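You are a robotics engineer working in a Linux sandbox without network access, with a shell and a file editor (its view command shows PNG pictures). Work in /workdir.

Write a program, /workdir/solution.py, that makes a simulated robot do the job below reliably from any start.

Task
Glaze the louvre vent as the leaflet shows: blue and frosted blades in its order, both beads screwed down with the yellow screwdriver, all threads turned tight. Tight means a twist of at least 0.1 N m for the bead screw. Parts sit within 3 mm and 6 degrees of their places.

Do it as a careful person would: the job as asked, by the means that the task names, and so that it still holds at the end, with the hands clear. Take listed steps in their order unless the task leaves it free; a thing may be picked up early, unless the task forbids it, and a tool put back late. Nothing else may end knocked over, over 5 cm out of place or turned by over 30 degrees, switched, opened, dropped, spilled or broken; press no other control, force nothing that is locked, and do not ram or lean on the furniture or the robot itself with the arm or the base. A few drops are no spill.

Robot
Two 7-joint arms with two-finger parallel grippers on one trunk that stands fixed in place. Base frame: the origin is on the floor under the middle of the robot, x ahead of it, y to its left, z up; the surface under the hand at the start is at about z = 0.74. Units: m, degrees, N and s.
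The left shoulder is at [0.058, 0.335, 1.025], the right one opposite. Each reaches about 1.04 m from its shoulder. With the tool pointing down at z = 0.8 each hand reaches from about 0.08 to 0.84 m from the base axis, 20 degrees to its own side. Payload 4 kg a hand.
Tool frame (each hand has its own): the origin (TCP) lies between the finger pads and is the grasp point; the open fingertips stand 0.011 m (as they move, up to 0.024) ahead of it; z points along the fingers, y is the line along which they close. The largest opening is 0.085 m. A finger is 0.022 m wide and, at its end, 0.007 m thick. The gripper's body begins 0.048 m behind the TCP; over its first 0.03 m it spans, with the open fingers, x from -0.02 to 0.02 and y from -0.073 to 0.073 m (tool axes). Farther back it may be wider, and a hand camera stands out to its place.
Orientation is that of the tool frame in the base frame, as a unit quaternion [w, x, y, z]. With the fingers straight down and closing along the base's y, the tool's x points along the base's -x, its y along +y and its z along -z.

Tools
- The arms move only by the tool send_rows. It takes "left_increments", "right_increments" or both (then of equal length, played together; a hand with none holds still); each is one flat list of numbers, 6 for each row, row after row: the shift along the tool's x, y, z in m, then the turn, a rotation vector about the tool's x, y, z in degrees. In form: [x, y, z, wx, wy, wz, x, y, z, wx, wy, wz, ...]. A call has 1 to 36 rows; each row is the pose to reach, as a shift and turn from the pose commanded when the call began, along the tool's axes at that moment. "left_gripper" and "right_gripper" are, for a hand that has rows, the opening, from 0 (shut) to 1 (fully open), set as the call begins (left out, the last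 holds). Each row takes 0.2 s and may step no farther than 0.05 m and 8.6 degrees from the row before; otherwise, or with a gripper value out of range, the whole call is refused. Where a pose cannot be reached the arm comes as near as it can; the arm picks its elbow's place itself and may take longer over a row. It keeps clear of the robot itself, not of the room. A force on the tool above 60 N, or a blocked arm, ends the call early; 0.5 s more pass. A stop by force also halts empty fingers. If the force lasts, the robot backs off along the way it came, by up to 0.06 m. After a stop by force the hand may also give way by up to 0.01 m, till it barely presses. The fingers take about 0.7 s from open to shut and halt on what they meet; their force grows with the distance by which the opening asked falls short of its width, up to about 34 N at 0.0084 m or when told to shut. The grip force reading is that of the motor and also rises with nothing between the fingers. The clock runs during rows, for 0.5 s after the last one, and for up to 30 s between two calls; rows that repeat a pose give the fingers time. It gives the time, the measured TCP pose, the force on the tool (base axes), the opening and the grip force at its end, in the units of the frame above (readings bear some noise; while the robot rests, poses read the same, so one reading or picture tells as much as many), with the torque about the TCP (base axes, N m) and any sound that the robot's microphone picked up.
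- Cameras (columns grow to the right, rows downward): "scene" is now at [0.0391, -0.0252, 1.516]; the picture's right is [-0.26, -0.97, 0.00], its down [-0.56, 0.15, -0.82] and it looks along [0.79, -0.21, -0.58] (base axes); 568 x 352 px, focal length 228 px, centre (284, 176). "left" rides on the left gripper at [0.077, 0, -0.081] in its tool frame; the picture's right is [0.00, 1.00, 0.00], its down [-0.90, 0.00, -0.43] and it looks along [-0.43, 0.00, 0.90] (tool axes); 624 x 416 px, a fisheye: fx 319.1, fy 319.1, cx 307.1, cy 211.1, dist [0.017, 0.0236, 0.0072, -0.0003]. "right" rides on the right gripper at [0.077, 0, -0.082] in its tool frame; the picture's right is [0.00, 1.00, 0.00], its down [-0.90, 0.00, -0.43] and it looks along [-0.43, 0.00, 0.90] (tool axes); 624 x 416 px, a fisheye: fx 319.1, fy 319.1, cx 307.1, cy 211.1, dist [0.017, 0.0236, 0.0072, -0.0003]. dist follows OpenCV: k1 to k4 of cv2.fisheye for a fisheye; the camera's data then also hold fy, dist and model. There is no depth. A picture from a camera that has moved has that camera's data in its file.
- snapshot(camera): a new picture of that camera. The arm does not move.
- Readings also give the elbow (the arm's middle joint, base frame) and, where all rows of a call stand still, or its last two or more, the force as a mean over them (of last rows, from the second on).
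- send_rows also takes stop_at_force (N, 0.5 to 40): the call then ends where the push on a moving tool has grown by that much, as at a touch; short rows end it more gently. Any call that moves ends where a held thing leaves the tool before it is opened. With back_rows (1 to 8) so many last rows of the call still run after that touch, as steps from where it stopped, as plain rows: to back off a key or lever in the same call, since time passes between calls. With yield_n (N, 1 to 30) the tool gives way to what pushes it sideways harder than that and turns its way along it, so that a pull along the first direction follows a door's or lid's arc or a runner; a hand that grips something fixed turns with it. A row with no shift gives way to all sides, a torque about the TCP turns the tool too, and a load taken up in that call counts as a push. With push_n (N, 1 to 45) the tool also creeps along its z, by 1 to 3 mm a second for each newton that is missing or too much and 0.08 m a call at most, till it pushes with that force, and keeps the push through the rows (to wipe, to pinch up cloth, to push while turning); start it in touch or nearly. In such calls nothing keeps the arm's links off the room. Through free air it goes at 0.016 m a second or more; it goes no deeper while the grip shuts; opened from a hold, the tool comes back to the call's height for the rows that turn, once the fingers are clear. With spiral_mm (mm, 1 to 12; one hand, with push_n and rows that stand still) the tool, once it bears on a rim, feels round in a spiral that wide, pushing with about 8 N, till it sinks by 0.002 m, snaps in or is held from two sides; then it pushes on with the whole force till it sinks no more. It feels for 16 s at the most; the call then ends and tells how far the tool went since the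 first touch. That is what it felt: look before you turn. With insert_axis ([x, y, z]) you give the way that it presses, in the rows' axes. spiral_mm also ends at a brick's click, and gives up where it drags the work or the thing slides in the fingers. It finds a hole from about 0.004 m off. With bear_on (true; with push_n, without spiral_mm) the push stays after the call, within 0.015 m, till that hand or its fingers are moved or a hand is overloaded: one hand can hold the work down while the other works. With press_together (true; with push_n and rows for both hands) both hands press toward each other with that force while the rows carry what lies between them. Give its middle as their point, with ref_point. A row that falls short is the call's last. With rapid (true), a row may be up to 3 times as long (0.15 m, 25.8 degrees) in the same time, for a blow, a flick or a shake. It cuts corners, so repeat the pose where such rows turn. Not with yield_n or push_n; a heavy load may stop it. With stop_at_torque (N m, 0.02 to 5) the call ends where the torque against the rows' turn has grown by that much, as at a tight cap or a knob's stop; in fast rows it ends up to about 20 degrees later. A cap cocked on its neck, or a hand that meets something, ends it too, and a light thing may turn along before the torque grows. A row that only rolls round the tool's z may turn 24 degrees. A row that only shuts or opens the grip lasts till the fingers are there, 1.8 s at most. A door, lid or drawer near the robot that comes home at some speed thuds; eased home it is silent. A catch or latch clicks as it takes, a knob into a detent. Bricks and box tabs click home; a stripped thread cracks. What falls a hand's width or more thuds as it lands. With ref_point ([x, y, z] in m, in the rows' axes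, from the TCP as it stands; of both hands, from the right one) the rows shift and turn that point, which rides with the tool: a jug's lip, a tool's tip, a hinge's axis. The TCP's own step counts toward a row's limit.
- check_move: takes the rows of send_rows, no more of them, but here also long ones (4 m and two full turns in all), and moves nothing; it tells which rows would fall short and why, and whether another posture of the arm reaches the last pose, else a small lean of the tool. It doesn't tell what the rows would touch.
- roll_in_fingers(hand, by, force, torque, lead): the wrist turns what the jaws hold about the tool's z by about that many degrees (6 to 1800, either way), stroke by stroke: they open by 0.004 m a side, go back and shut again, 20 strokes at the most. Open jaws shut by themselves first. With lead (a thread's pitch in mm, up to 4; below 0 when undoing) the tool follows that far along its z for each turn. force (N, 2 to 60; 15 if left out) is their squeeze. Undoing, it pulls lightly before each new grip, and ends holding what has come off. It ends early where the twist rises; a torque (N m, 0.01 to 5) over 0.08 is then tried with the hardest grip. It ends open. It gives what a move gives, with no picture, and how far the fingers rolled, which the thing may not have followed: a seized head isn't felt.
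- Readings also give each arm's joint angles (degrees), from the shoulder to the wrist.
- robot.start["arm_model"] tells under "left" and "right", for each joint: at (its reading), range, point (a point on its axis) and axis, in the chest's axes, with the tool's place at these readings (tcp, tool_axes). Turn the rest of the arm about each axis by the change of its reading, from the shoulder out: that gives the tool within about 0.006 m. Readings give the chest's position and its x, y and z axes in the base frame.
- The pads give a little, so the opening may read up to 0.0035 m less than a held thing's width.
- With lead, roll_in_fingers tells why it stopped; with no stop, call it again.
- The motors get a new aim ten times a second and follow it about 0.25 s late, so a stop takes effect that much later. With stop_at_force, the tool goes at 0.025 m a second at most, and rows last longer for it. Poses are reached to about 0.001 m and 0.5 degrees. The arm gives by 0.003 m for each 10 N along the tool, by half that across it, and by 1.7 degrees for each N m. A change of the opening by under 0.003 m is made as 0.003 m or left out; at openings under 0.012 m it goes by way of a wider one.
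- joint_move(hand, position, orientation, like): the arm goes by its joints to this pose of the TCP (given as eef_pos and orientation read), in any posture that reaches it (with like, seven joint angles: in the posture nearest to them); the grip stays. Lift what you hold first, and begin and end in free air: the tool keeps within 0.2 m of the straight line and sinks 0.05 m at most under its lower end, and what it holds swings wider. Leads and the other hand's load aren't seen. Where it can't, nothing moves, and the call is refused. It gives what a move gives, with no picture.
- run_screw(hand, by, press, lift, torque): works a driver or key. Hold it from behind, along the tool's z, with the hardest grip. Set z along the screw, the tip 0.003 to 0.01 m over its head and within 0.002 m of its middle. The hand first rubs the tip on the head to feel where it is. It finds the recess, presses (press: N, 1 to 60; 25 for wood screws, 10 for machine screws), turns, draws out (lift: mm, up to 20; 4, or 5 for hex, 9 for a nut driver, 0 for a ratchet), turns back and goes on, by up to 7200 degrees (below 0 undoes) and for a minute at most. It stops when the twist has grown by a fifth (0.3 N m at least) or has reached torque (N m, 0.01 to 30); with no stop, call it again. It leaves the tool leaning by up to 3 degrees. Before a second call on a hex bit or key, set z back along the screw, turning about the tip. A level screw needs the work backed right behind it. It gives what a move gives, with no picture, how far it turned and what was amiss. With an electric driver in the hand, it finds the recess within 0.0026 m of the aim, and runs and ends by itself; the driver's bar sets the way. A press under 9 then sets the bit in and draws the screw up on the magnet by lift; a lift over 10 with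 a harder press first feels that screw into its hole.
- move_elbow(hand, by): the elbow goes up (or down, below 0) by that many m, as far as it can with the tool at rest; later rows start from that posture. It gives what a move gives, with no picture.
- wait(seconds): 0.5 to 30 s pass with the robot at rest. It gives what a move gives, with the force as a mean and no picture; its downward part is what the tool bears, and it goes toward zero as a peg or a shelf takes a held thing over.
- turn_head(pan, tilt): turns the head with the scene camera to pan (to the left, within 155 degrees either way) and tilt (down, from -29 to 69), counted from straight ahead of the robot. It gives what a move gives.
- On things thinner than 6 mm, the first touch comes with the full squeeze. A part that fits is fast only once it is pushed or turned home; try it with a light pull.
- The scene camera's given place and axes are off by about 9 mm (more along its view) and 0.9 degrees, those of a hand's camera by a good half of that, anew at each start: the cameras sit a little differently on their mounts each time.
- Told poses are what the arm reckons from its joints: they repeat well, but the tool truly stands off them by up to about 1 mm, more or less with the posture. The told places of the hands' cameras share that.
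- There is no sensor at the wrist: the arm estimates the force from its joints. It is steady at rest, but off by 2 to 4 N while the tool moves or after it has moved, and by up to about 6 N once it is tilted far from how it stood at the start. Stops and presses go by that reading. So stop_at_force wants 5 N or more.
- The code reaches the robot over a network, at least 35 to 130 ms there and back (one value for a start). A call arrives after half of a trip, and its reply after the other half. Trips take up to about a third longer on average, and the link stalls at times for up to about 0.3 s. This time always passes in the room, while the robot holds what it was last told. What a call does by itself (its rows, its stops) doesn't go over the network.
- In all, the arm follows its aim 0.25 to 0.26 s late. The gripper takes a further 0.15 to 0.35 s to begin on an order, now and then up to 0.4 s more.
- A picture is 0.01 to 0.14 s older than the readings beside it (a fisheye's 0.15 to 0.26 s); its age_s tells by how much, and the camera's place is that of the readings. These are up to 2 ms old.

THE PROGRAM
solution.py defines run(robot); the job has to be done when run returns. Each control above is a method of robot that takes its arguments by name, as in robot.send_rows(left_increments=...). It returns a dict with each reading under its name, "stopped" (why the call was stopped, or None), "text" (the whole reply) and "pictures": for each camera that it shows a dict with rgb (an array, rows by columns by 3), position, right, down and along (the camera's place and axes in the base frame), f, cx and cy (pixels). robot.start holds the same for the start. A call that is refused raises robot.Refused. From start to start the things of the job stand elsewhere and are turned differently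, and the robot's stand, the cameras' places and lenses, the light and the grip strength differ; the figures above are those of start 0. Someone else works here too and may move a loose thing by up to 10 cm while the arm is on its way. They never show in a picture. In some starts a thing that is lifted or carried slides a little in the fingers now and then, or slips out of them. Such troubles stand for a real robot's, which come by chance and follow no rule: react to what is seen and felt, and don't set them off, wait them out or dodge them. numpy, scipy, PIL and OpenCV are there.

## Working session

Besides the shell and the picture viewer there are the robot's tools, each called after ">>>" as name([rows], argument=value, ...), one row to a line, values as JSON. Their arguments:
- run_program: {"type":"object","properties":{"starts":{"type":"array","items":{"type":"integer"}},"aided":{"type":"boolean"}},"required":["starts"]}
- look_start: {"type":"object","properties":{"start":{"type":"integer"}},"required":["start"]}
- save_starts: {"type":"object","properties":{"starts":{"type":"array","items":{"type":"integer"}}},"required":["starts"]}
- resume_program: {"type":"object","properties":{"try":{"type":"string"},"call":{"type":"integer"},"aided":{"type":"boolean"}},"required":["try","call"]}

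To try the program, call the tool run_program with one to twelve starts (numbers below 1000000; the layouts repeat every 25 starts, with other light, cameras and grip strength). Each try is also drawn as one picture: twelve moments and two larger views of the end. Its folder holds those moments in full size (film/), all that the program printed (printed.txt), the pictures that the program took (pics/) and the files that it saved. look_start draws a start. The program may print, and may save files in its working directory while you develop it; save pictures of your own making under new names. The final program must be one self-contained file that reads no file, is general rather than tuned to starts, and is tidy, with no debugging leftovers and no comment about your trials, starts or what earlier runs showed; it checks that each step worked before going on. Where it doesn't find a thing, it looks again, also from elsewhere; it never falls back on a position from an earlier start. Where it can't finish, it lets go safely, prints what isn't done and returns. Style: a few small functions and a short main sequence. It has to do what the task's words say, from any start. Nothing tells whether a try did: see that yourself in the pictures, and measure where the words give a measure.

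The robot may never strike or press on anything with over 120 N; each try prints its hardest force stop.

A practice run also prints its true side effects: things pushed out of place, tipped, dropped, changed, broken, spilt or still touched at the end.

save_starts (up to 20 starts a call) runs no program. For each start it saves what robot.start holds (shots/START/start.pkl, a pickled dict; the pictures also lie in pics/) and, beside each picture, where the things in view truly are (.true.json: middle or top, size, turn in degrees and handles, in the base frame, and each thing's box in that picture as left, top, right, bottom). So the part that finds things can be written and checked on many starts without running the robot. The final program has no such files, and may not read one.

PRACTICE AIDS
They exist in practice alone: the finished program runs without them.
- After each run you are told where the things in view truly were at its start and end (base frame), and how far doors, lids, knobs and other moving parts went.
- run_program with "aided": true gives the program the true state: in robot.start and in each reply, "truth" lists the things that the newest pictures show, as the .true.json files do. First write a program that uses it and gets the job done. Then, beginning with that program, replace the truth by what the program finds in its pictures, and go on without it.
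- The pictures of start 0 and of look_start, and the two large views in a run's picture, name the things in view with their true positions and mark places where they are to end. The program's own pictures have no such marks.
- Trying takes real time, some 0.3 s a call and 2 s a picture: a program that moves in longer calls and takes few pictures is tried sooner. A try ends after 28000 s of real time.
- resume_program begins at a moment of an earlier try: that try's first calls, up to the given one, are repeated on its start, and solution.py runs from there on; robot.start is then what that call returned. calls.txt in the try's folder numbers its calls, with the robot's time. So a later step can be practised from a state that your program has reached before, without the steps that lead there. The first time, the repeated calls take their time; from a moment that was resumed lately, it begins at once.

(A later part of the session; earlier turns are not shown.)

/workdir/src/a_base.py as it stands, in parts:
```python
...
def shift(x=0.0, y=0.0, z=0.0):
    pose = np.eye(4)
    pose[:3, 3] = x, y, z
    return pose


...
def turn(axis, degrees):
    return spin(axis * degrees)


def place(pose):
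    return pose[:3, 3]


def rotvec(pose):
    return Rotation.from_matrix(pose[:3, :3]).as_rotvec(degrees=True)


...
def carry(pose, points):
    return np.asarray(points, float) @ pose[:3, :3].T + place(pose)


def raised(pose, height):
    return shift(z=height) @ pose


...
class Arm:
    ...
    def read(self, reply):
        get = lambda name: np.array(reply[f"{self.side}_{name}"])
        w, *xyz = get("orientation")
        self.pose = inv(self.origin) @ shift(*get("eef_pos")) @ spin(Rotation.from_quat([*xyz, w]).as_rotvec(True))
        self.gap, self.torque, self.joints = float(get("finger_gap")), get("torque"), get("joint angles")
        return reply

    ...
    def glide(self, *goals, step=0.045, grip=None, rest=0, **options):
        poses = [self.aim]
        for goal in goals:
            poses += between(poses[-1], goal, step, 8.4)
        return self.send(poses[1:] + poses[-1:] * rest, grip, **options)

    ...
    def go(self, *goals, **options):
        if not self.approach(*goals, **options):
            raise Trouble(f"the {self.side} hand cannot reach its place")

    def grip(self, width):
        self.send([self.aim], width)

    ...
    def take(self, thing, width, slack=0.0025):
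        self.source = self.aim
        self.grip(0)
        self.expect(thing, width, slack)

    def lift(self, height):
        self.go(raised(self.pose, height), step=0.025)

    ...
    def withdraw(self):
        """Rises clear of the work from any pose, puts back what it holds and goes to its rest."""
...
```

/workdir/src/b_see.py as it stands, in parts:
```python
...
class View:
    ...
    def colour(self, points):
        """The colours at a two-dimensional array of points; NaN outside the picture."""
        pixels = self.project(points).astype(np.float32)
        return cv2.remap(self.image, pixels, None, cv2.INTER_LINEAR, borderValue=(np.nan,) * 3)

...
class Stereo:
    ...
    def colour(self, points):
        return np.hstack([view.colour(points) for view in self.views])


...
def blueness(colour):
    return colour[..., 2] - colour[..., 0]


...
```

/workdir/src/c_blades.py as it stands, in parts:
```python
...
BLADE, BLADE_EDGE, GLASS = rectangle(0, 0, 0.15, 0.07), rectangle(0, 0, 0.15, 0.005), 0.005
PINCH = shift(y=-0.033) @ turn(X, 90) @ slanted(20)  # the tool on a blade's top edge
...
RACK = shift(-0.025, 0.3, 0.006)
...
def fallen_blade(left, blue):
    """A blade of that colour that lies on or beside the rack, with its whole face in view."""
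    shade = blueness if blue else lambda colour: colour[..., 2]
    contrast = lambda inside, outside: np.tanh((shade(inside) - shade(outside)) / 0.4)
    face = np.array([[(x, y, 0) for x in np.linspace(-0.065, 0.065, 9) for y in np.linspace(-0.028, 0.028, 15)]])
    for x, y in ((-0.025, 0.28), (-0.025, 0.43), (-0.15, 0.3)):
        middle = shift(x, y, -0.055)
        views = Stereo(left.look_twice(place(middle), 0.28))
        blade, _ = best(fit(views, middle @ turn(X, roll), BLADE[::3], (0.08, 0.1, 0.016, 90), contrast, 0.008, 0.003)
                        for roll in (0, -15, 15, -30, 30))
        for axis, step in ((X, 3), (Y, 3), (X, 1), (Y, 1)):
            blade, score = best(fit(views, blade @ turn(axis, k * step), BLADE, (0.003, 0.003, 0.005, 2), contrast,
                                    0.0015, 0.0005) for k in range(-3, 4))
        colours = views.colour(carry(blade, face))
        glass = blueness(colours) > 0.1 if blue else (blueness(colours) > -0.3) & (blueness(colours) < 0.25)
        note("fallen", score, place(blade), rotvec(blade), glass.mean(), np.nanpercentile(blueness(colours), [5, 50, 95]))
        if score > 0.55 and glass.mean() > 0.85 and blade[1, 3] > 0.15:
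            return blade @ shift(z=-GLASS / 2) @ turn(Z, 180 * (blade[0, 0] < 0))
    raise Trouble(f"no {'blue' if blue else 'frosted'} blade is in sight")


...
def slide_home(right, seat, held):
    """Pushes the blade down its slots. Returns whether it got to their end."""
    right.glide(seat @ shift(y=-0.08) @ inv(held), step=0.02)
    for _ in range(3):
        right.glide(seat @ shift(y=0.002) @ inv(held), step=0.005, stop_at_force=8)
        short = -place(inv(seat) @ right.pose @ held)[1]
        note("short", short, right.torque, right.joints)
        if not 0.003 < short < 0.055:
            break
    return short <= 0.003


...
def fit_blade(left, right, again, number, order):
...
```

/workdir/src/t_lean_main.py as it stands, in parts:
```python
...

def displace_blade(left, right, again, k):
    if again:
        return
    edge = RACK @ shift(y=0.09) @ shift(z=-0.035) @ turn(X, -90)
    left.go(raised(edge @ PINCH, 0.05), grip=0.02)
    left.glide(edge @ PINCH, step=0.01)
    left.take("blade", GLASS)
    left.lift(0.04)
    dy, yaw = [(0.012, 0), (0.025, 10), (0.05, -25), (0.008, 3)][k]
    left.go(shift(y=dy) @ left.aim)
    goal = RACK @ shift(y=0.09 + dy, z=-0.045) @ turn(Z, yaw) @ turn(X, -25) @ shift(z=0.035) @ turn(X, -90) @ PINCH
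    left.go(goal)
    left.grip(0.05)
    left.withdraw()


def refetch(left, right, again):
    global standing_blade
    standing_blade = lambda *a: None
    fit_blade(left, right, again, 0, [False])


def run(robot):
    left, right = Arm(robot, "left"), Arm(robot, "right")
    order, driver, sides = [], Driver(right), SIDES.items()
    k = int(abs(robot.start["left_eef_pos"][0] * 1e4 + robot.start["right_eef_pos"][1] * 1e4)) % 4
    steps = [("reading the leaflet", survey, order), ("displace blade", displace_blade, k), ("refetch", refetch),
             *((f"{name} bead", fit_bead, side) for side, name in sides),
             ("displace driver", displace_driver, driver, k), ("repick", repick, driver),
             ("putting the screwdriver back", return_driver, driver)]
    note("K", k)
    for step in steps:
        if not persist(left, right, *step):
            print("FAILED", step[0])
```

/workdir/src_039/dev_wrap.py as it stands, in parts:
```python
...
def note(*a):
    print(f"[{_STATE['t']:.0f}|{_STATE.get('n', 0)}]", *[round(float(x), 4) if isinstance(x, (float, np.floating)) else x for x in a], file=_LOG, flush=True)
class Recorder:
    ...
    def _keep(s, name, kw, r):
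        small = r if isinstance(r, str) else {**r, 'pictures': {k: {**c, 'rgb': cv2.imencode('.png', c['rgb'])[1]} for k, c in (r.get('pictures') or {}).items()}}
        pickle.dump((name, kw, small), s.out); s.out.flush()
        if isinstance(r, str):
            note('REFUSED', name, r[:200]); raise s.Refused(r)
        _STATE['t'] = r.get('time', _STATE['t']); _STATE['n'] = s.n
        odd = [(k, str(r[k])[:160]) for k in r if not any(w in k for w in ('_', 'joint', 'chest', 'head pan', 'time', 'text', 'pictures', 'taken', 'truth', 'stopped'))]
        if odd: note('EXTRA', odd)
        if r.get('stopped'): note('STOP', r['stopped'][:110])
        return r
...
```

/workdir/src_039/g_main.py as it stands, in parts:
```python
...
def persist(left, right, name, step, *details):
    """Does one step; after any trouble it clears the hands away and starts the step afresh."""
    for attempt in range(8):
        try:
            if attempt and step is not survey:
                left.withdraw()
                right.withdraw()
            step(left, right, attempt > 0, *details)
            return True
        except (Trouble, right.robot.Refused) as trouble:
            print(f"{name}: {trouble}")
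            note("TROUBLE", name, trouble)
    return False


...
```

View /workdir/pics/b.png

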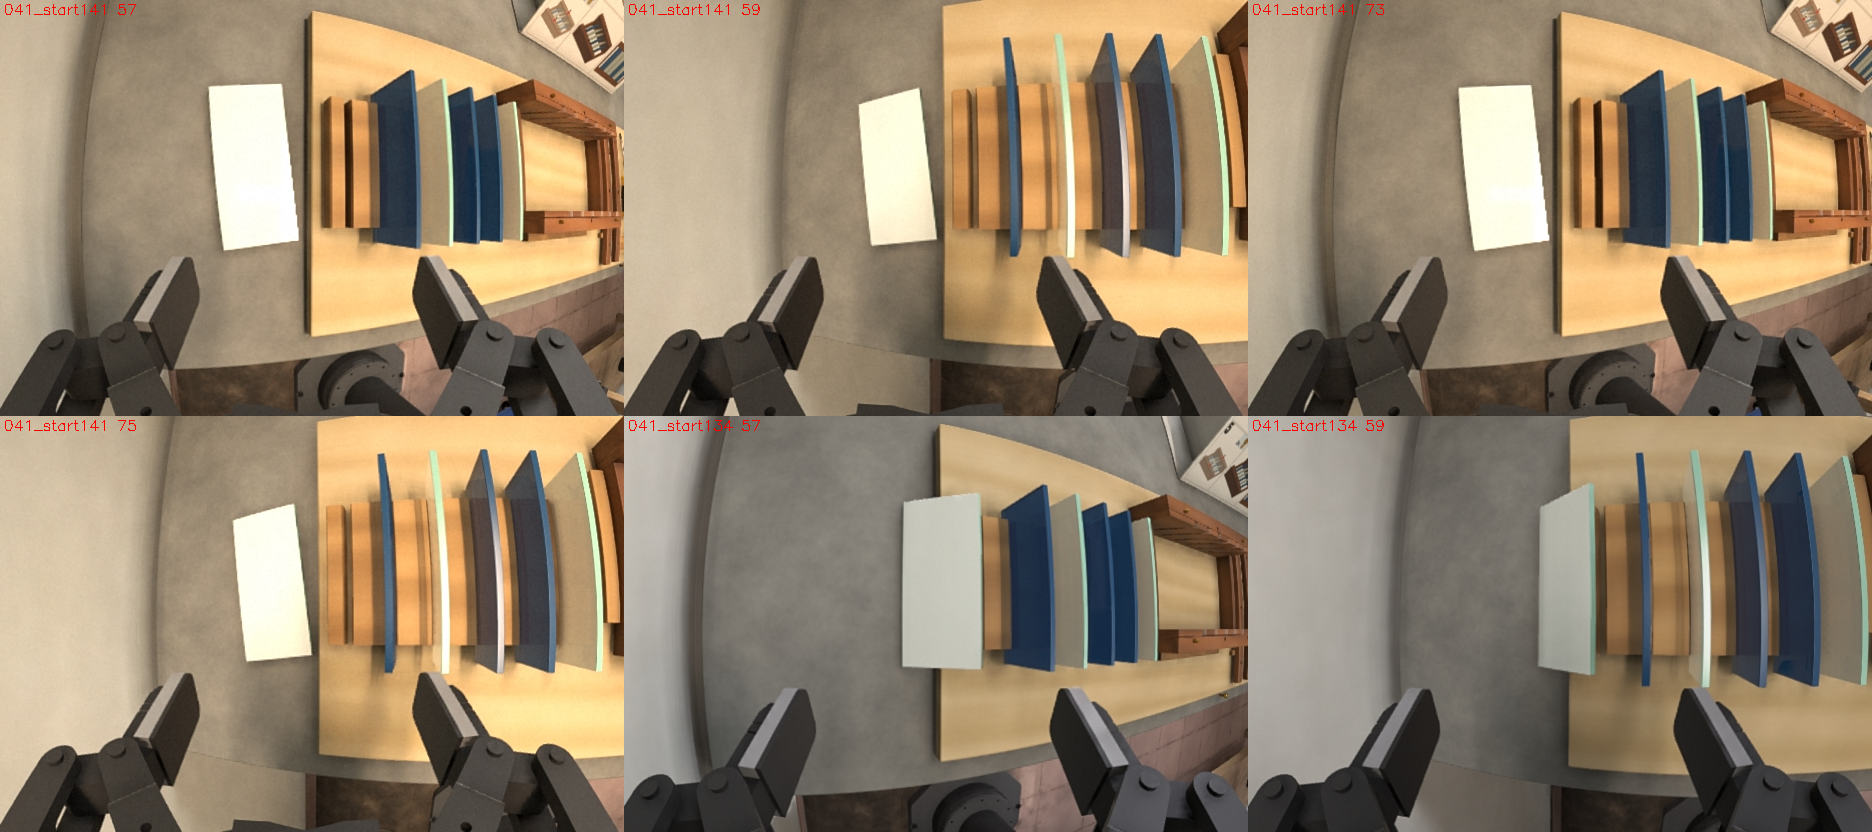

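```bash
cd /workdir; python - <<'E'
def sub(f,a,b):
    s=open(f).read(); assert s.count(a)==1,(f,a,s.count(a)); open(f,'w').write(s.replace(a,b))
def cut(f,a,b,new):
    s=open(f).read(); i=s.index(a); j=s.index(b,i); open(f,'w').write(s[:i]+new+s[j:])
C='src/c_blades.py'
cut(C,'        colours = views.colour','            return blade @ shift(z=-GLASS','''        least, usual = np.percentile(blueness(views.colour(carry(blade, face))), (10, 50))
        note("fallen", score, place(blade), rotvec(blade), least, usual)
        if score > 0.6 and least > -0.3 and (usual > 0.2) == blue and blade[1, 3] > 0.15:
''')
T='src/t_lean_main.py'
cut(T,'def displace_blade','def run(','''def displace_blade(left, right, again, k):
    if again:
        return
    y, dx, dy, yaw, tilt = [(0.09, 0, 0.012, 0, -25), (-0.054, -0.12, 0.0, 80, 25), (0.054, 0, 0.1, 20, -25), (0.09, 0, 0.008, 3, -25)][k]
    edge = RACK @ shift(y=y) @ shift(z=-0.035) @ turn(X, -90)
    left.go(raised(edge @ PINCH, 0.05), grip=0.02)
    left.glide(edge @ PINCH, step=0.01)
    left.take("blade", GLASS)
    left.lift(0.04 if k in (0, 3) else 0.09)
    goal = RACK @ shift(dx, y + dy, [-0.045, -0.06, -0.075, -0.045][k]) @ turn(Z, yaw) @ turn(X, tilt) @ shift(z=0.035) @ turn(X, -90) @ PINCH
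    if k in (1, 2):
        left.go(raised(goal, 0.1))
    else:
        left.go(shift(y=dy) @ left.aim)
    left.glide(goal, step=0.005, stop_at_force=8)
    left.grip(0.05)
    left.withdraw()


def refetch(left, right, again, k):
    global standing_blade
    standing_blade = lambda *a: None
    fit_blade(left, right, again, 0, [k in (1, 2)])


''')
sub(T,'("refetch", refetch)','("refetch", refetch, k)')
g=open('/workdir/src/g_main.py').read()
s=g[:g.index('def run(')].replace("range(8)","range(3)")
open('/workdir/src/t_lean.py','w').write(s+open('/workdir/src/t_lean_main.py').read())
E
sed -i "s/'taken', 'truth', 'stopped'/'taken', 'truth', 'stopped', 'stops so'/" src/dev_wrap.py; ./b.sh None t_lean.py
```

```text
(no output)
```

>>> run_program(starts=[147,141,146,134])

```text
start 147: the program ran to its end; ended at 464 s after 200 calls; force stops 0; side effects: none; picture: runs/042_start147/film.png
truly, at the start (base frame, m): blue blade middle [0.695, 0.296, 0.79], turned -90.0 degrees; frosted blade middle [0.695, 0.26, 0.79], turned -90.0 degrees; frosted blade middle [0.695, 0.368, 0.79], turned -90.0 degrees; blue blade middle [0.695, 0.332, 0.79], turned -90.0 degrees; frosted blade middle [0.695, 0.44, 0.79], turned -90.0 degrees; blue blade middle [0.695, 0.404, 0.79], turned -90.0 degrees; glazing bead middle [0.695, -0.165, 0.768], turned 0.0 degrees; glazing bead middle [0.695, -0.225, 0.768], turned 0.0 degrees; bead screw middle [0.534, 0.019, 0.764], turned -156.0 degrees; bead screw middle [0.529, -0.382, 0.744], turned 168.0 degrees; louvre frame middle [0.72, 0.05, 0.79], turned -90.0 degrees; louvre job board middle [0.695, 0.05, 0.755], turned -90.0 degrees
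truly, at the end (base frame, m): blue blade middle [0.695, 0.296, 0.79], turned -90.0 degrees; frosted blade middle [0.695, 0.26, 0.79], turned -90.0 degrees; frosted blade middle [0.695, 0.368, 0.79], turned -90.0 degrees; blue blade middle [0.695, 0.332, 0.79], turned -90.0 degrees; frosted blade middle [0.693, 0.474, 0.762], turned 90.0 degrees; blue blade middle [0.695, 0.404, 0.79], turned -90.0 degrees; glazing bead middle [0.802, 0.049, 0.824], turned 90.0 degrees; glazing bead middle [0.638, 0.049, 0.824], turned 90.0 degrees; bead screw middle [0.534, 0.019, 0.764], turned -156.0 degrees; cross screwdriver middle [0.742, -0.312, 0.77], turned -1.0 degrees; louvre frame middle [0.72, 0.05, 0.79], turned -90.0 degrees; louvre job board middle [0.695, 0.05, 0.755], turned -90.0 degrees; louvre leaflet middle [1.026, -0.266, 0.873], turned -90.0 degrees
refetch: stopped in row 7 (left hand): the arm was blocked; the commanded pose is now the measured one
refetch: stopped in row 7 (left hand): the arm was blocked; the commanded pose is now the measured one
refetch: stopped in row 7 (left hand): the arm was blocked; the commanded pose is now the measured one
FAILED refetch

start 141: the program ran to its end; ended at 445 s after 199 calls; force stops 0; side effects: none; picture: runs/042_start141/film.png
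truly, at the start (base frame, m): blue blade middle [0.695, 0.246, 0.79], turned -90.0 degrees; frosted blade middle [0.695, 0.21, 0.79], turned -90.0 degrees; frosted blade middle [0.695, 0.318, 0.79], turned -90.0 degrees; blue blade middle [0.695, 0.282, 0.79], turned -90.0 degrees; frosted blade middle [0.695, 0.39, 0.79], turned -90.0 degrees; blue blade middle [0.695, 0.354, 0.79], turned -90.0 degrees; glazing bead middle [0.695, -0.215, 0.768], turned 0.0 degrees; glazing bead middle [0.695, -0.275, 0.768], turned 0.0 degrees; bead screw middle [0.521, -0.394, 0.749], turned -79.0 degrees; bead screw middle [0.553, -0.428, 0.749], turned 127.0 degrees; louvre frame middle [0.72, 0.0, 0.79], turned -90.0 degrees; louvre job board middle [0.695, 0.0, 0.755], turned -90.0 degrees
truly, at the end (base frame, m): blue blade middle [0.594, 0.244, 0.787], turned -10.0 degrees; frosted blade middle [0.695, 0.21, 0.79], turned -90.0 degrees; frosted blade middle [0.695, 0.318, 0.79], turned -90.0 degrees; blue blade middle [0.695, 0.282, 0.79], turned -90.0 degrees; frosted blade middle [0.695, 0.39, 0.79], turned -90.0 degrees; blue blade middle [0.695, 0.354, 0.79], turned -90.0 degrees; glazing bead middle [0.802, -0.001, 0.824], turned 90.0 degrees; glazing bead middle [0.638, 0.0, 0.824], turned 90.0 degrees; bead screw middle [0.521, -0.394, 0.749], turned -79.0 degrees; cross screwdriver middle [0.742, -0.357, 0.77], turned 1.0 degrees; louvre frame middle [0.72, 0.0, 0.79], turned -90.0 degrees; louvre job board middle [0.695, 0.0, 0.755], turned -90.0 degrees; louvre leaflet middle [1.051, -0.178, 0.873], turned -91.0 degrees
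refetch: no blue blade is in sight
refetch: no blue blade is in sight
refetch: no blue blade is in sight
FAILED refetch

start 146: the program ran to its end; ended at 446 s after 196 calls; force stops 0; side effects: none; picture: runs/042_start146/film.png
truly, at the start (base frame, m): blue blade middle [0.745, 0.196, 0.79], turned -90.0 degrees; frosted blade middle [0.745, 0.16, 0.79], turned -90.0 degrees; frosted blade middle [0.745, 0.268, 0.79], turned -90.0 degrees; blue blade middle [0.745, 0.232, 0.79], turned -90.0 degrees; frosted blade middle [0.745, 0.34, 0.79], turned -90.0 degrees; blue blade middle [0.745, 0.304, 0.79], turned -90.0 degrees; glazing bead middle [0.745, -0.265, 0.768], turned 0.0 degrees; glazing bead middle [0.745, -0.325, 0.768], turned 0.0 degrees; bead screw middle [0.601, -0.193, 0.764], turned -82.0 degrees; bead screw middle [0.567, -0.301, 0.744], turned -91.0 degrees
truly, at the end (base frame, m): blue blade middle [0.745, 0.196, 0.79], turned -90.0 degrees; frosted blade middle [0.745, 0.16, 0.79], turned -90.0 degrees; frosted blade middle [0.745, 0.268, 0.79], turned -90.0 degrees; blue blade middle [0.745, 0.232, 0.79], turned -90.0 degrees; frosted blade middle [0.745, 0.34, 0.79], turned -90.0 degrees; blue blade middle [0.771, 0.049, 0.789], turned 90.0 degrees; glazing bead middle [0.853, -0.051, 0.824], turned 90.0 degrees; glazing bead middle [0.688, -0.05, 0.824], turned 90.0 degrees; bead screw middle [0.601, -0.193, 0.764], turned -82.0 degrees; bead screw middle [0.567, -0.301, 0.744], turned -91.0 degrees; cross screwdriver middle [0.789, -0.407, 0.77], turned 2.0 degrees; louvre frame middle [0.77, -0.051, 0.79], turned -90.0 degrees; louvre job board middle [0.745, -0.05, 0.755], turned -90.0 degrees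; louvre leaflet middle [1.07, -0.351, 0.873], turned -86.0 degrees
refetch: the left hand cannot reach its place

start 134: the program ran to its end; ended at 465 s after 208 calls; force stops 0; side effects: none; picture: runs/042_start134/film.png
truly, at the start (base frame, m): blue blade middle [0.745, 0.196, 0.79], turned -90.0 degrees; frosted blade middle [0.745, 0.16, 0.79], turned -90.0 degrees; frosted blade middle [0.745, 0.268, 0.79], turned -90.0 degrees; blue blade middle [0.745, 0.232, 0.79], turned -90.0 degrees; frosted blade middle [0.745, 0.34, 0.79], turned -90.0 degrees; blue blade middle [0.745, 0.304, 0.79], turned -90.0 degrees; glazing bead middle [0.745, -0.265, 0.768], turned 0.0 degrees; glazing bead middle [0.745, -0.325, 0.768], turned 0.0 degrees; bead screw middle [0.57, -0.235, 0.749], turned -28.0 degrees; bead screw middle [0.599, -0.407, 0.764], turned -178.0 degrees; louvre frame middle [0.77, -0.05, 0.79], turned -90.0 degrees; louvre job board middle [0.745, -0.05, 0.755], turned -90.0 degrees
truly, at the end (base frame, m): blue blade middle [0.745, 0.196, 0.79], turned -90.0 degrees; frosted blade middle [0.745, 0.16, 0.79], turned -90.0 degrees; frosted blade middle [0.745, 0.268, 0.79], turned -90.0 degrees; blue blade middle [0.745, 0.232, 0.79], turned -90.0 degrees; frosted blade middle [0.74, 0.376, 0.761], turned 90.0 degrees; blue blade middle [0.745, 0.304, 0.79], turned -90.0 degrees; glazing bead middle [0.852, -0.05, 0.824], turned 90.0 degrees; glazing bead middle [0.688, -0.05, 0.824], turned 90.0 degrees; bead screw middle [0.57, -0.235, 0.749], turned -28.0 degrees; bead screw middle [0.599, -0.407, 0.764], turned -178.0 degrees; cross screwdriver middle [0.792, -0.41, 0.77], turned -1.0 degrees; louvre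 frame middle [0.77, -0.05, 0.79], turned -90.0 degrees; louvre job board middle [0.745, -0.05, 0.755], turned -90.0 degrees; louvre leaflet middle [1.077, -0.3, 0.873], turned -88.0 degrees
refetch: stopped in row 6 (left hand): the arm was blocked; the commanded pose is now the measured one
refetch: stopped in row 6 (left hand): the arm was blocked; the commanded pose is now the measured one
refetch: stopped in row 7 (left hand): the arm was blocked; the commanded pose is now the measured one
FAILED refetch
```

```bash
cd /workdir && ls && wc -l src/*.py && cat runs/042_start147/notes.txt | tail -40 && cat runs/042_start147/printed.txt | tail -20
```

```text
__pycache__
b.sh
build.sh
dev
final.py
notes.txt
pics
runs
shots
solution.py
src
src_021
src_022
src_027
src_028
src_029
src_033
src_035
src_039
start0
tab.py
  301 src/a_base.py
  265 src/b_see.py
  145 src/c_blades.py
  114 src/d_beads.py
   47 src/dev_wrap.py
  229 src/e_screws.py
  269 src/f_driver.py
   58 src/g_main.py
   64 src/t_165.py
   94 src/t_far.py
   53 src/t_far_main.py
   47 src/t_flip.py
   98 src/t_lean.py
   57 src/t_lean_main.py
   21 src/t_main.py
   48 src/t_noblades.py
    6 src/t_old_point.py
   59 src/t_stop6.py
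    9 src/t_survey.py
   25 src/t_survey_full.py
 2009 total
[376|169] EXTRA [('hardest press of base, trunk or arm so far', '34 N')]
[379|170] EXTRA [('hardest press of base, trunk or arm so far', '34 N')]
[380|171] EXTRA [('hardest press of base, trunk or arm so far', '34 N')]
[388|172] EXTRA [('hardest press of base, trunk or arm so far', '34 N')]
[389|173] EXTRA [('hardest press of base, trunk or arm so far', '34 N')]
[389|174] sight 0.6713
[389|174] driver 0.5442 0.1402 [-0.064 -0.284 -0.049] -68.0 0.0
[391|175] EXTRA [('hardest press of base, trunk or arm so far', '34 N')]
[391|176] sight 0.6663
[391|176] driver 0.5019 0.086 [-0.062 -0.287 -0.049] -68.0 0.0
[399|177] EXTRA [('hardest press of base, trunk or arm so far', '34 N')]
[402|178] EXTRA [('hardest press of base, trunk or arm so far', '34 N')]
[402|179] driver near 0.4889 [-0.0613 -0.2873 -0.049 ] -67.0 [ -8.3  55.2 -40.4  62.4  33.9  73.5  83.7]
[403|180] EXTRA [('hardest press of base, trunk or arm so far', '34 N')]
[406|181] EXTRA [('hardest press of base, trunk or arm so far', '34 N')]
[408|182] EXTRA [('hardest press of base, trunk or arm so far', '34 N')]
[409|183] EXTRA [('hardest press of base, trunk or arm so far', '34 N')]
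[409|183] repicked 0.0336
[412|184] EXTRA [('hardest press of base, trunk or arm so far', '34 N')]
[414|185] EXTRA [('hardest press of base, trunk or arm so far', '34 N')]
[415|186] EXTRA [('right hand out of reach, approached as far as the arm can', 'row 1'), ('hardest press of base, trunk or arm so far', '34 N')]
[419|187] EXTRA [('hardest press of base, trunk or arm so far', '34 N')]
[422|188] EXTRA [('hardest press of base, trunk or arm so far', '34 N')]
[422|188] upright [-32.1  48.9 -44.2 126.3   8.8 -70.8  29. ]
[423|189] EXTRA [('hardest press of base, trunk or arm so far', '34 N')]
[430|190] EXTRA [('hardest press of base, trunk or arm so far', '34 N')]
[441|191] EXTRA [('hardest press of base, trunk or arm so far', '34 N')]
[443|192] EXTRA [('hardest press of base, trunk or arm so far', '34 N')]
[445|193] EXTRA [('hardest press of base, trunk or arm so far', '34 N')]
[445|193] STOP stopped in row 7 (right hand): the force on the tool changed by as much as was asked; the commanded pose now l
[446|194] EXTRA [('hardest press of base, trunk or arm so far', '34 N')]
[449|195] EXTRA [('hardest press of base, trunk or arm so far', '34 N')]
[460|196] EXTRA [('hardest press of base, trunk or arm so far', '34 N')]
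[462|197] EXTRA [('hardest press of base, trunk or arm so far', '34 N')]
[462|198] sight 0.6462
[462|198] driver 0.7145 0.1247 [-0.047 -0.36  -0.049] 0.0 0.0
[462|198] driver back [ 0.0005 -0.0015  0.    ] 0.0
[463|199] EXTRA [('hardest press of base, trunk or arm so far', '34 N')]
[464|200] EXTRA [('hardest press of base, trunk or arm so far', '34 N')]
[464|200] end wall 14:36:54 cpu 71.2399
refetch: stopped in row 7 (left hand): the arm was blocked; the commanded pose is now the measured one
refetch: stopped in row 7 (left hand): the arm was blocked; the commanded pose is now the measured one
refetch: stopped in row 7 (left hand): the arm was blocked; the commanded pose is now the measured one
FAILED refetch
```

```bash
cd /workdir && cat src/a_base.py
```

```text
"""Glazes the louvre vent: six blades in the leaflet's order, two beads and two screws.

Poses are 4 x 4 matrices, in m and degrees. The job's own axes sit at the middle of the louvre
frame, on top of its stiles: x away from the robot, y to its left, z up.
"""
import itertools

import cv2
import numpy as np
from numpy.linalg import inv, norm
from scipy.optimize import least_squares
from scipy.spatial.transform import Rotation

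X, Y, Z = np.eye(3)
DOWN = np.diag([1.0, -1.0, -1.0, 1.0])  # fingers down, camera on the far side
OPEN = 0.085
FINGER_CORNER = np.array([-0.011, 0, 0.0245])  # from the TCP, with the jaws nearly shut

# The kit, in the job's axes.
BOARD_TOP, TABLE_TOP = -0.064, -0.079
STILE = 0.082  # x of each stile's middle line, with its screw hole and pins
FAR, NEAR = 1, -1  # the sides of the frame
SIDES = {FAR: "far", NEAR: "near"}
BEAD_TOP = 0.010
SCREW_LENGTH = 0.018
CARRY = 0.074  # a height of the tool at which what it holds clears the frame


class Trouble(Exception):
    """A step that could not be done."""


# ---------------------------------------------------------------- poses

def shift(x=0.0, y=0.0, z=0.0):
    pose = np.eye(4)
    pose[:3, 3] = x, y, z
    return pose


def spin(rotvec):
    pose = np.eye(4)
    pose[:3, :3] = Rotation.from_rotvec(rotvec, degrees=True).as_matrix()
    return pose


def turn(axis, degrees):
    return spin(axis * degrees)


def place(pose):
    return pose[:3, 3]


def rotvec(pose):
    return Rotation.from_matrix(pose[:3, :3]).as_rotvec(degrees=True)


def bearing(way):
    return np.degrees(np.arctan2(way[1], way[0]))


def carry(pose, points):
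    return np.asarray(points, float) @ pose[:3, :3].T + place(pose)


def raised(pose, height):
    return shift(z=height) @ pose


def ground(x, y):
    """The height of what a loose thing would lie on there."""
    if abs(x) < 0.096 and abs(y) < 0.15:
        return BEAD_TOP
    return BOARD_TOP if abs(x + 0.025) < 0.165 and abs(y) < 0.42 else TABLE_TOP


def slanted(pitch):
    """Fingers down, then tipped forward by pitch."""
    return turn(Y, -pitch) @ DOWN


def gaze(distance, yaw=0.0, roll=0.0, lean=0.0, dip=8.0):
    """The tool pose from which its camera sees the origin, dip degrees above the picture's middle."""
    camera = turn(Z, yaw) @ turn(X, roll) @ slanted(lean) @ shift(z=-distance) @ turn(Y, -dip)
    return camera @ turn(Y, 25.5) @ shift(-0.077, 0, 0.082)


def between(start, goal, step, swing):
    """Evenly spaced poses after start, up to goal."""
    way, twist = place(goal) - place(start), rotvec(inv(start) @ goal)
    count = int(max(norm(way) / step, norm(twist) / swing)) + 1
    return [shift(*way * k / count) @ start @ spin(twist * k / count) for k in range(1, count + 1)]


# ---------------------------------------------------------------- arms

BENCH = shift(0.72, 0, 0.74 - TABLE_TOP)  # where the search for the frame begins, in the base frame


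class Arm:
    """One arm with its camera. It counts poses from origin, which becomes the job's axes."""

    def __init__(self, robot, side):
        self.robot, self.side = robot, side
        self.sign = 1 if side == "left" else -1
        self.origin = np.eye(4)
        self.mount = np.eye(4)  # the camera's true pose in the axes of its told one
        model = robot.start["arm_model"][side]
        joints = np.array(model["point"])
        self.shoulder = joints[1] + robot.start["chest position"]
        self.links = norm(np.diff([*joints[1::2], model["tcp"]], axis=0), axis=1)
        self.read(robot.start)
        self.aim, self.opening, self.source = self.pose, OPEN, None
        self.rebase(BENCH)
        self.rest = shift(-0.08, 0.3 * self.sign, 0.16) @ slanted(18)

    def read(self, reply):
        get = lambda name: np.array(reply[f"{self.side}_{name}"])
        w, *xyz = get("orientation")
        self.pose = inv(self.origin) @ shift(*get("eef_pos")) @ spin(Rotation.from_quat([*xyz, w]).as_rotvec(True))
        self.gap, self.torque, self.joints = float(get("finger_gap")), get("torque"), get("joint angles")
        return reply

    def rebase(self, frame):
        self.origin, self.shoulder = self.origin @ frame, carry(inv(frame), self.shoulder)
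        self.pose, self.aim = inv(frame) @ self.pose, inv(frame) @ self.aim

    def send(self, poses, grip=None, **options):
        """Plays the poses on from the last aim. Returns why the call was stopped, if it was."""
        if grip is not None:
            self.opening, options[f"{self.side}_gripper"] = grip, grip / OPEN
        for first in range(0, len(poses), 36):
            steps = [inv(self.aim) @ pose for pose in poses[first:first + 36]]
            options[f"{self.side}_increments"] = [float(v) for s in steps for v in (*place(s), *rotvec(s))]
            stopped = self.read(self.robot.send_rows(**options))["stopped"]
            self.aim = self.pose if stopped else self.aim @ steps[-1]
            if stopped:
                return stopped

    def glide(self, *goals, step=0.045, grip=None, rest=0, **options):
        poses = [self.aim]
        for goal in goals:
            poses += between(poses[-1], goal, step, 8.4)
        return self.send(poses[1:] + poses[-1:] * rest, grip, **options)

    def approach(self, *goals, **options):
        """Moves through free air, as near to the last goal as the arm can come. Returns whether it arrived."""
        for _ in range(3):
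            self.aim = self.pose
            stopped = self.glide(*goals, **options)
            if stopped:
                raise Trouble(stopped)
            miss, goals = inv(self.pose) @ goals[-1], goals[-1:]
            if norm(place(miss)) < 0.005 and norm(rotvec(miss)) < 2.5:
                return True
            note("MISS", self.side, place(miss), rotvec(miss), self.joints)
        return False

    def go(self, *goals, **options):
        if not self.approach(*goals, **options):
            raise Trouble(f"the {self.side} hand cannot reach its place")

    def grip(self, width):
        self.send([self.aim], width)

    @property
    def holding(self):
        return self.opening == 0 and self.gap > 0.002

    def expect(self, thing, width, slack=0.0025):
        """Makes sure that the shut jaws hold something of that width."""
        if abs(self.gap - width) > slack:
            note("GAP", self.gap)
            raise Trouble(f"the {self.side} hand does not hold the {thing}")

    def take(self, thing, width, slack=0.0025):
        self.source = self.aim
        self.grip(0)
        self.expect(thing, width, slack)

    def lift(self, height):
        self.go(raised(self.pose, height), step=0.025)

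    def look(self):
        picture = self.robot.snapshot(camera=self.side)["pictures"][self.side]
        return View(picture, self.origin, self.mount)

    def look_from(self, *goals, **options):
        self.approach(*goals, rest=3, **options)
        return self.look()

    def look_twice(self, spot, distance):
        """Two pictures of a spot, from its left and from its right."""
        return [self.look_from(shift(*spot) @ gaze(distance, roll=roll, lean=8), grip=OPEN) for roll in (-18, 18)]

    def reach(self, pose):
        """From the shoulder to the wrist, with the tool at pose."""
        return carry(pose, [0, 0, -self.links[2]]) - self.shoulder

    def spare(self, pose):
        """How much reach is left when the tool is lifted from pose."""
        return 0.725 - norm(self.reach(raised(pose, CARRY - pose[2, 3])))

    def posture(self, pose, swivel):
        """Joint angles for a pose, with the elbow swung outward from the top by swivel."""
        upper, fore, _ = self.links
        wrist = self.origin[:3, :3] @ self.reach(pose)
        along = wrist / norm(wrist)
        up = Z - along * along[2]
        up = carry(turn(along, -self.sign * swivel), up / norm(up))
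        ahead = (upper ** 2 - fore ** 2 + wrist @ wrist) / (2 * norm(wrist))
        elbow = ahead * along + np.sqrt(max(upper ** 2 - ahead ** 2, 1e-4)) * up
        first, second = elbow / norm(elbow), (wrist - elbow) / norm(wrist - elbow)
        hinge = np.cross(first, second) / norm(np.cross(first, second))
        axes = [np.column_stack([np.cross(hinge, link), hinge, link]) for link in (first, second)]
        euler = lambda matrix: Rotation.from_matrix(matrix).as_euler("ZYZ", degrees=True)
        angles = np.r_[euler(axes[0]), np.degrees(np.arccos(first @ second)),
                       euler(axes[1].T @ (self.origin @ pose)[:3, :3] * [-1, -1, 1])]
        if abs(angles[4]) > 100:
            angles[4:] = angles[4] + 180, -angles[5], angles[6] + 180
        return (angles * [-self.sign, 1, self.sign, 1, self.sign, 1, self.sign] + 180) % 360 - 180

    def plain(self, pose):
        """Both elbows lean right, away from the wall, unless the last joint would then be near its stop."""
        postures = [self.posture(pose, -self.sign * swivel) for swivel in (30, 15, 45, 0, 60, -15, -30)]
        return min(postures, key=lambda angles: max(abs(angles[6]), 160))

    def jump(self, pose):
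        """Goes to pose by the joints. Returns whether the robot found a way."""
        goal = self.origin @ pose
        x, y, z, w = Rotation.from_matrix(goal[:3, :3]).as_quat().tolist()
        try:
            reply = self.read(self.robot.joint_move(hand=self.side, position=place(goal).tolist(),
                                                    orientation=[w, x, y, z], like=self.plain(pose).tolist()))
        except self.robot.Refused:
            return False
        self.aim = self.pose
        if reply["stopped"]:
            raise Trouble(reply["stopped"])
        return True

    def settle(self, pose):
        """Takes up a plain posture, whatever twist the arm was in."""
        if self.jump(pose):
            return
        if self.joints[5] < 0:  # a wrist that is bent back is first brought in line with the arm
            self.go(shift(*place(self.pose)) @ turn(Z, bearing(self.reach(self.pose))) @ slanted(80))
            if self.jump(pose):
                return
        self.roll_joint(self.plain(pose)[6])
        self.go(pose)

    def roll_joint(self, angle):
        """Rolls the tool till the last joint stands at that angle."""
        roll = self.sign * (angle - self.joints[6])
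        self.go(self.pose @ turn(Z, roll / 2), self.pose @ turn(Z, roll))

    def point_ahead(self, pose):
        """Turns the hand from pointing down to pose without a swing, so that what it holds stays low.
        The whole arm lies in one upright plane while the wrist bends through straight."""
        in_plane = lambda at, pitch: shift(*place(at)) @ turn(Z, bearing(place(at) - self.shoulder)) @ slanted(pitch)
        self.roll_joint(0)
        self.go(in_plane(self.pose, 0))
        self.lift_elbow()
        self.go(in_plane(pose, 78), pose)
        self.settle(pose)

    def lift_elbow(self):
        self.read(self.robot.move_elbow(hand=self.side, by=0.3))
        self.aim = self.pose

    def standoff(self, pose):
        """High over pose and within easy reach, where the hand is free to swing round."""
        out = self.reach(pose) * [1, 1, 0]
        return shift(*Z * (0.25 - pose[2, 3]) - out * max(0, 1 - 0.5 / norm(out))) @ pose

    def rise(self):
        self.aim = self.pose
        self.glide(raised(self.pose, max(0.03, 0.11 - self.pose[2, 3])), self.standoff(self.pose), step=0.03)

    def park(self):
        self.go(self.rest)
        self.settle(self.rest)

    def put_down(self):
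        self.glide(raised(self.source, 0.11), raised(self.source, 0.02))
        self.glide(raised(self.source, -0.006), step=0.004, stop_at_force=6)
        self.grip(min(self.gap + 0.016, OPEN))
        self.rise()

    def withdraw(self):
        """Rises clear of the work from any pose, puts back what it holds and goes to its rest."""
        self.rise()
        if self.holding and self.source is not None:
            self.settle(self.standoff(self.rest))
            self.settle(self.standoff(self.source))
            self.put_down()
        self.settle(self.rest)
```

```bash
cd /workdir && cat src/c_blades.py
```

```text
# ---------------------------------------------------------------- blades
# A blade's axes: x along it, y from its top edge to its bottom edge, z through the glass.

BLADE, BLADE_EDGE, GLASS = rectangle(0, 0, 0.15, 0.07), rectangle(0, 0, 0.15, 0.005), 0.005
PINCH = shift(y=-0.033) @ turn(X, 90) @ slanted(20)  # the tool on a blade's top edge
SPAN = shift(-0.058, 0, 0.012) @ DOWN  # the tool across a blade that lies flat
RACK = shift(-0.025, 0.3, 0.006)
SWAP = shift(-0.09, 0, 0.13)


def slot(number):
    return shift(0, 0.1 - 0.04 * number, -0.0297) @ turn(X, -50)


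def blades_in_rack(view, blue):
    """The top edges of that colour. Frosted blades have green edges; blue ones may glare white."""
    for y in np.linspace(-0.09, 0.09, 6):
        edge = view.flatten(RACK @ shift(y=y), np.arange(-0.066, 0.067, 0.002), np.arange(-0.004, 0.0041, 0.001))
        glass = np.percentile(blueness(edge), 15, axis=1).max()
        green = np.median(np.minimum(-redness(edge), edge[..., 1] - edge[..., 2]), axis=1).max()
        note("rack", y, blue, glass, green)
        if glass > -0.3 and (green < 0.06) == blue:
            yield RACK @ shift(y=y)


def standing_blade(left, blue):
    """A blade of that colour in the rack; None if there is none."""
    for yaw in (0, -20, 20):
        for edge in blades_in_rack(left.look_from(RACK @ gaze(0.25, yaw, lean=3), grip=0.02), blue):
            view = left.look_from(raised(edge, 0.07) @ slanted(20))
            edge, score = fit(view, edge, BLADE_EDGE, (0.03, 0.01, 0, 3), glass_edge)
            note("edge", score, place(edge), bearing(edge[:, 0]), left.joints)
            if score > 0.4:
                return edge @ shift(z=-0.035) @ turn(X, -90)


def fallen_blade(left, blue):
    """A blade of that colour that lies on or beside the rack, with its whole face in view."""
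    shade = blueness if blue else lambda colour: colour[..., 2]
    contrast = lambda inside, outside: np.tanh((shade(inside) - shade(outside)) / 0.4)
    face = np.array([[(x, y, 0) for x in np.linspace(-0.065, 0.065, 9) for y in np.linspace(-0.028, 0.028, 15)]])
    for x, y in ((-0.025, 0.28), (-0.025, 0.43), (-0.15, 0.3)):
        middle = shift(x, y, -0.055)
        views = Stereo(left.look_twice(place(middle), 0.28))
        blade, _ = best(fit(views, middle @ turn(X, roll), BLADE[::3], (0.08, 0.1, 0.016, 90), contrast, 0.008, 0.003)
                        for roll in (0, -15, 15, -30, 30))
        for axis, step in ((X, 3), (Y, 3), (X, 1), (Y, 1)):
            blade, score = best(fit(views, blade @ turn(axis, k * step), BLADE, (0.003, 0.003, 0.005, 2), contrast,
                                    0.0015, 0.0005) for k in range(-3, 4))
        least, usual = np.percentile(blueness(views.colour(carry(blade, face))), (10, 50))
        note("fallen", score, place(blade), rotvec(blade), least, usual)
        if score > 0.6 and least > -0.3 and (usual > 0.2) == blue and blade[1, 3] > 0.15:
            return blade @ shift(z=-GLASS / 2) @ turn(Z, 180 * (blade[0, 0] < 0))
    raise Trouble(f"no {'blue' if blue else 'frosted'} blade is in sight")


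def hand_over(left, right, hold, width):
    """The left hand lifts its blade and passes it to the right one, which can lean as the slots do."""
    left.take("blade", width)
    right.go(SWAP @ shift(y=-0.06) @ PINCH, grip=0.03)
    left.lift(0.1)
    left.go(SWAP @ hold)
    left.expect("blade", width)
    right.go(SWAP @ PINCH, step=0.02)
    right.take("blade", GLASS)
    right.source = None
    left.grip(min(width + 0.025, OPEN))


def fetch_blade(left, right, blue):
    blade = standing_blade(left, blue)
    if blade is not None:
        left.go(raised(blade @ PINCH, 0.02))
        left.glide(blade @ PINCH, step=0.01)
        hand_over(left, right, turn(X, 180) @ PINCH, GLASS)
        left.go(shift(y=0.07) @ left.aim)
    else:
        grasp = fallen_blade(left, blue) @ SPAN
        left.settle(left.standoff(grasp))
        left.go(grasp @ shift(z=-0.09), grip=0.08)
        left.glide(grasp @ shift(z=0.006), step=0.004, stop_at_force=7)
        left.glide(left.aim @ shift(z=-0.003))
        hand_over(left, right, SPAN, 0.07)
        left.lift(0.06)
        left.park()


def measure_blade(view, right, held):
    """Corrects the blade's pose in the right hand by how it stands to the frame. Also returns its colour."""
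    guess = right.pose @ held @ shift(z=GLASS / 2)
    colour = np.median(view.flatten(guess, np.linspace(-0.05, 0.05, 21), np.linspace(0, 0.015, 4)), axis=(0, 1))
    face, _ = fit(view, guess, BLADE, (0.024, 0.02, 0, 20), edge_of(colour), coarse=0.003, fine=0.001)
    face, score = fit(view, face, BLADE, (0.0015, 0.0015, 0.007, 0.8), edge_of(colour), coarse=0.0007)
    frame, frame_score = fit(view, np.eye(4), FRAME, (0.004, 0.003, 0.003, 0.6), red_edge, coarse=0.001)
    slid = inv(guess) @ shift(x=-frame[0, 3]) @ face
    note("blade", score, frame_score, place(slid), bearing(slid[:, 0]), place(frame), bearing(frame[:, 0]), colour)
    if score < 0.4 or frame_score < 0.1:
        raise Trouble("the blade and the frame cannot be made out")
    return held @ shift(*place(slid)[:2]) @ turn(Z, bearing(slid[:, 0])), colour


def slide_home(right, seat, held):
    """Pushes the blade down its slots. Returns whether it got to their end."""
    right.glide(seat @ shift(y=-0.08) @ inv(held), step=0.02)
    for _ in range(3):
        right.glide(seat @ shift(y=0.002) @ inv(held), step=0.005, stop_at_force=8)
        short = -place(inv(seat) @ right.pose @ held)[1]
        note("short", short, right.torque, right.joints)
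        if not 0.003 < short < 0.055:
            break
    return short <= 0.003


def blade_is_seated(view, seat, colour):
    top = line((-0.06, -0.035, GLASS / 2), (0.06, -0.035, GLASS / 2), -Y, 0.01)
    seen, score = fit(view, seat, top, (0, 0.015, 0, 0), edge_of(colour))
    note("seated", score, place(inv(seat) @ seen))
    return score > 0.3 and norm(place(inv(seat) @ seen)) < 0.004


def fit_blade(left, right, again, number, order):
    if not right.holding:
        fetch_blade(left, right, order[number])
    seat, held = slot(number), inv(PINCH)
    ready = seat @ shift(y=-0.1)
    right.go(ready @ inv(held))
    left.go(shift(*place(ready)) @ gaze(0.2, roll=-60, dip=5), grip=OPEN)
    left.lift_elbow()
    for bias in (0, 0.001, -0.001, 0.002, -0.002):
        right.expect("blade", GLASS)
        held, colour = measure_blade(left.look(), right, held)
        if (blueness(colour) > 0.35) != order[number]:
            raise Trouble("the blade in the hand has the wrong colour")
        if slide_home(right, shift(x=bias) @ seat, held):
            grasp = right.aim
            right.grip(0.014)
            right.glide(seat @ shift(y=-0.07) @ inv(held), step=0.02)
            if blade_is_seated(left.look(), seat, colour):
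                return
            right.glide(grasp, step=0.01, stop_at_force=8)
            right.grip(0)
        right.glide(ready @ inv(held), step=0.02, rest=2)
    raise Trouble("the blade does not go into its slots")
```

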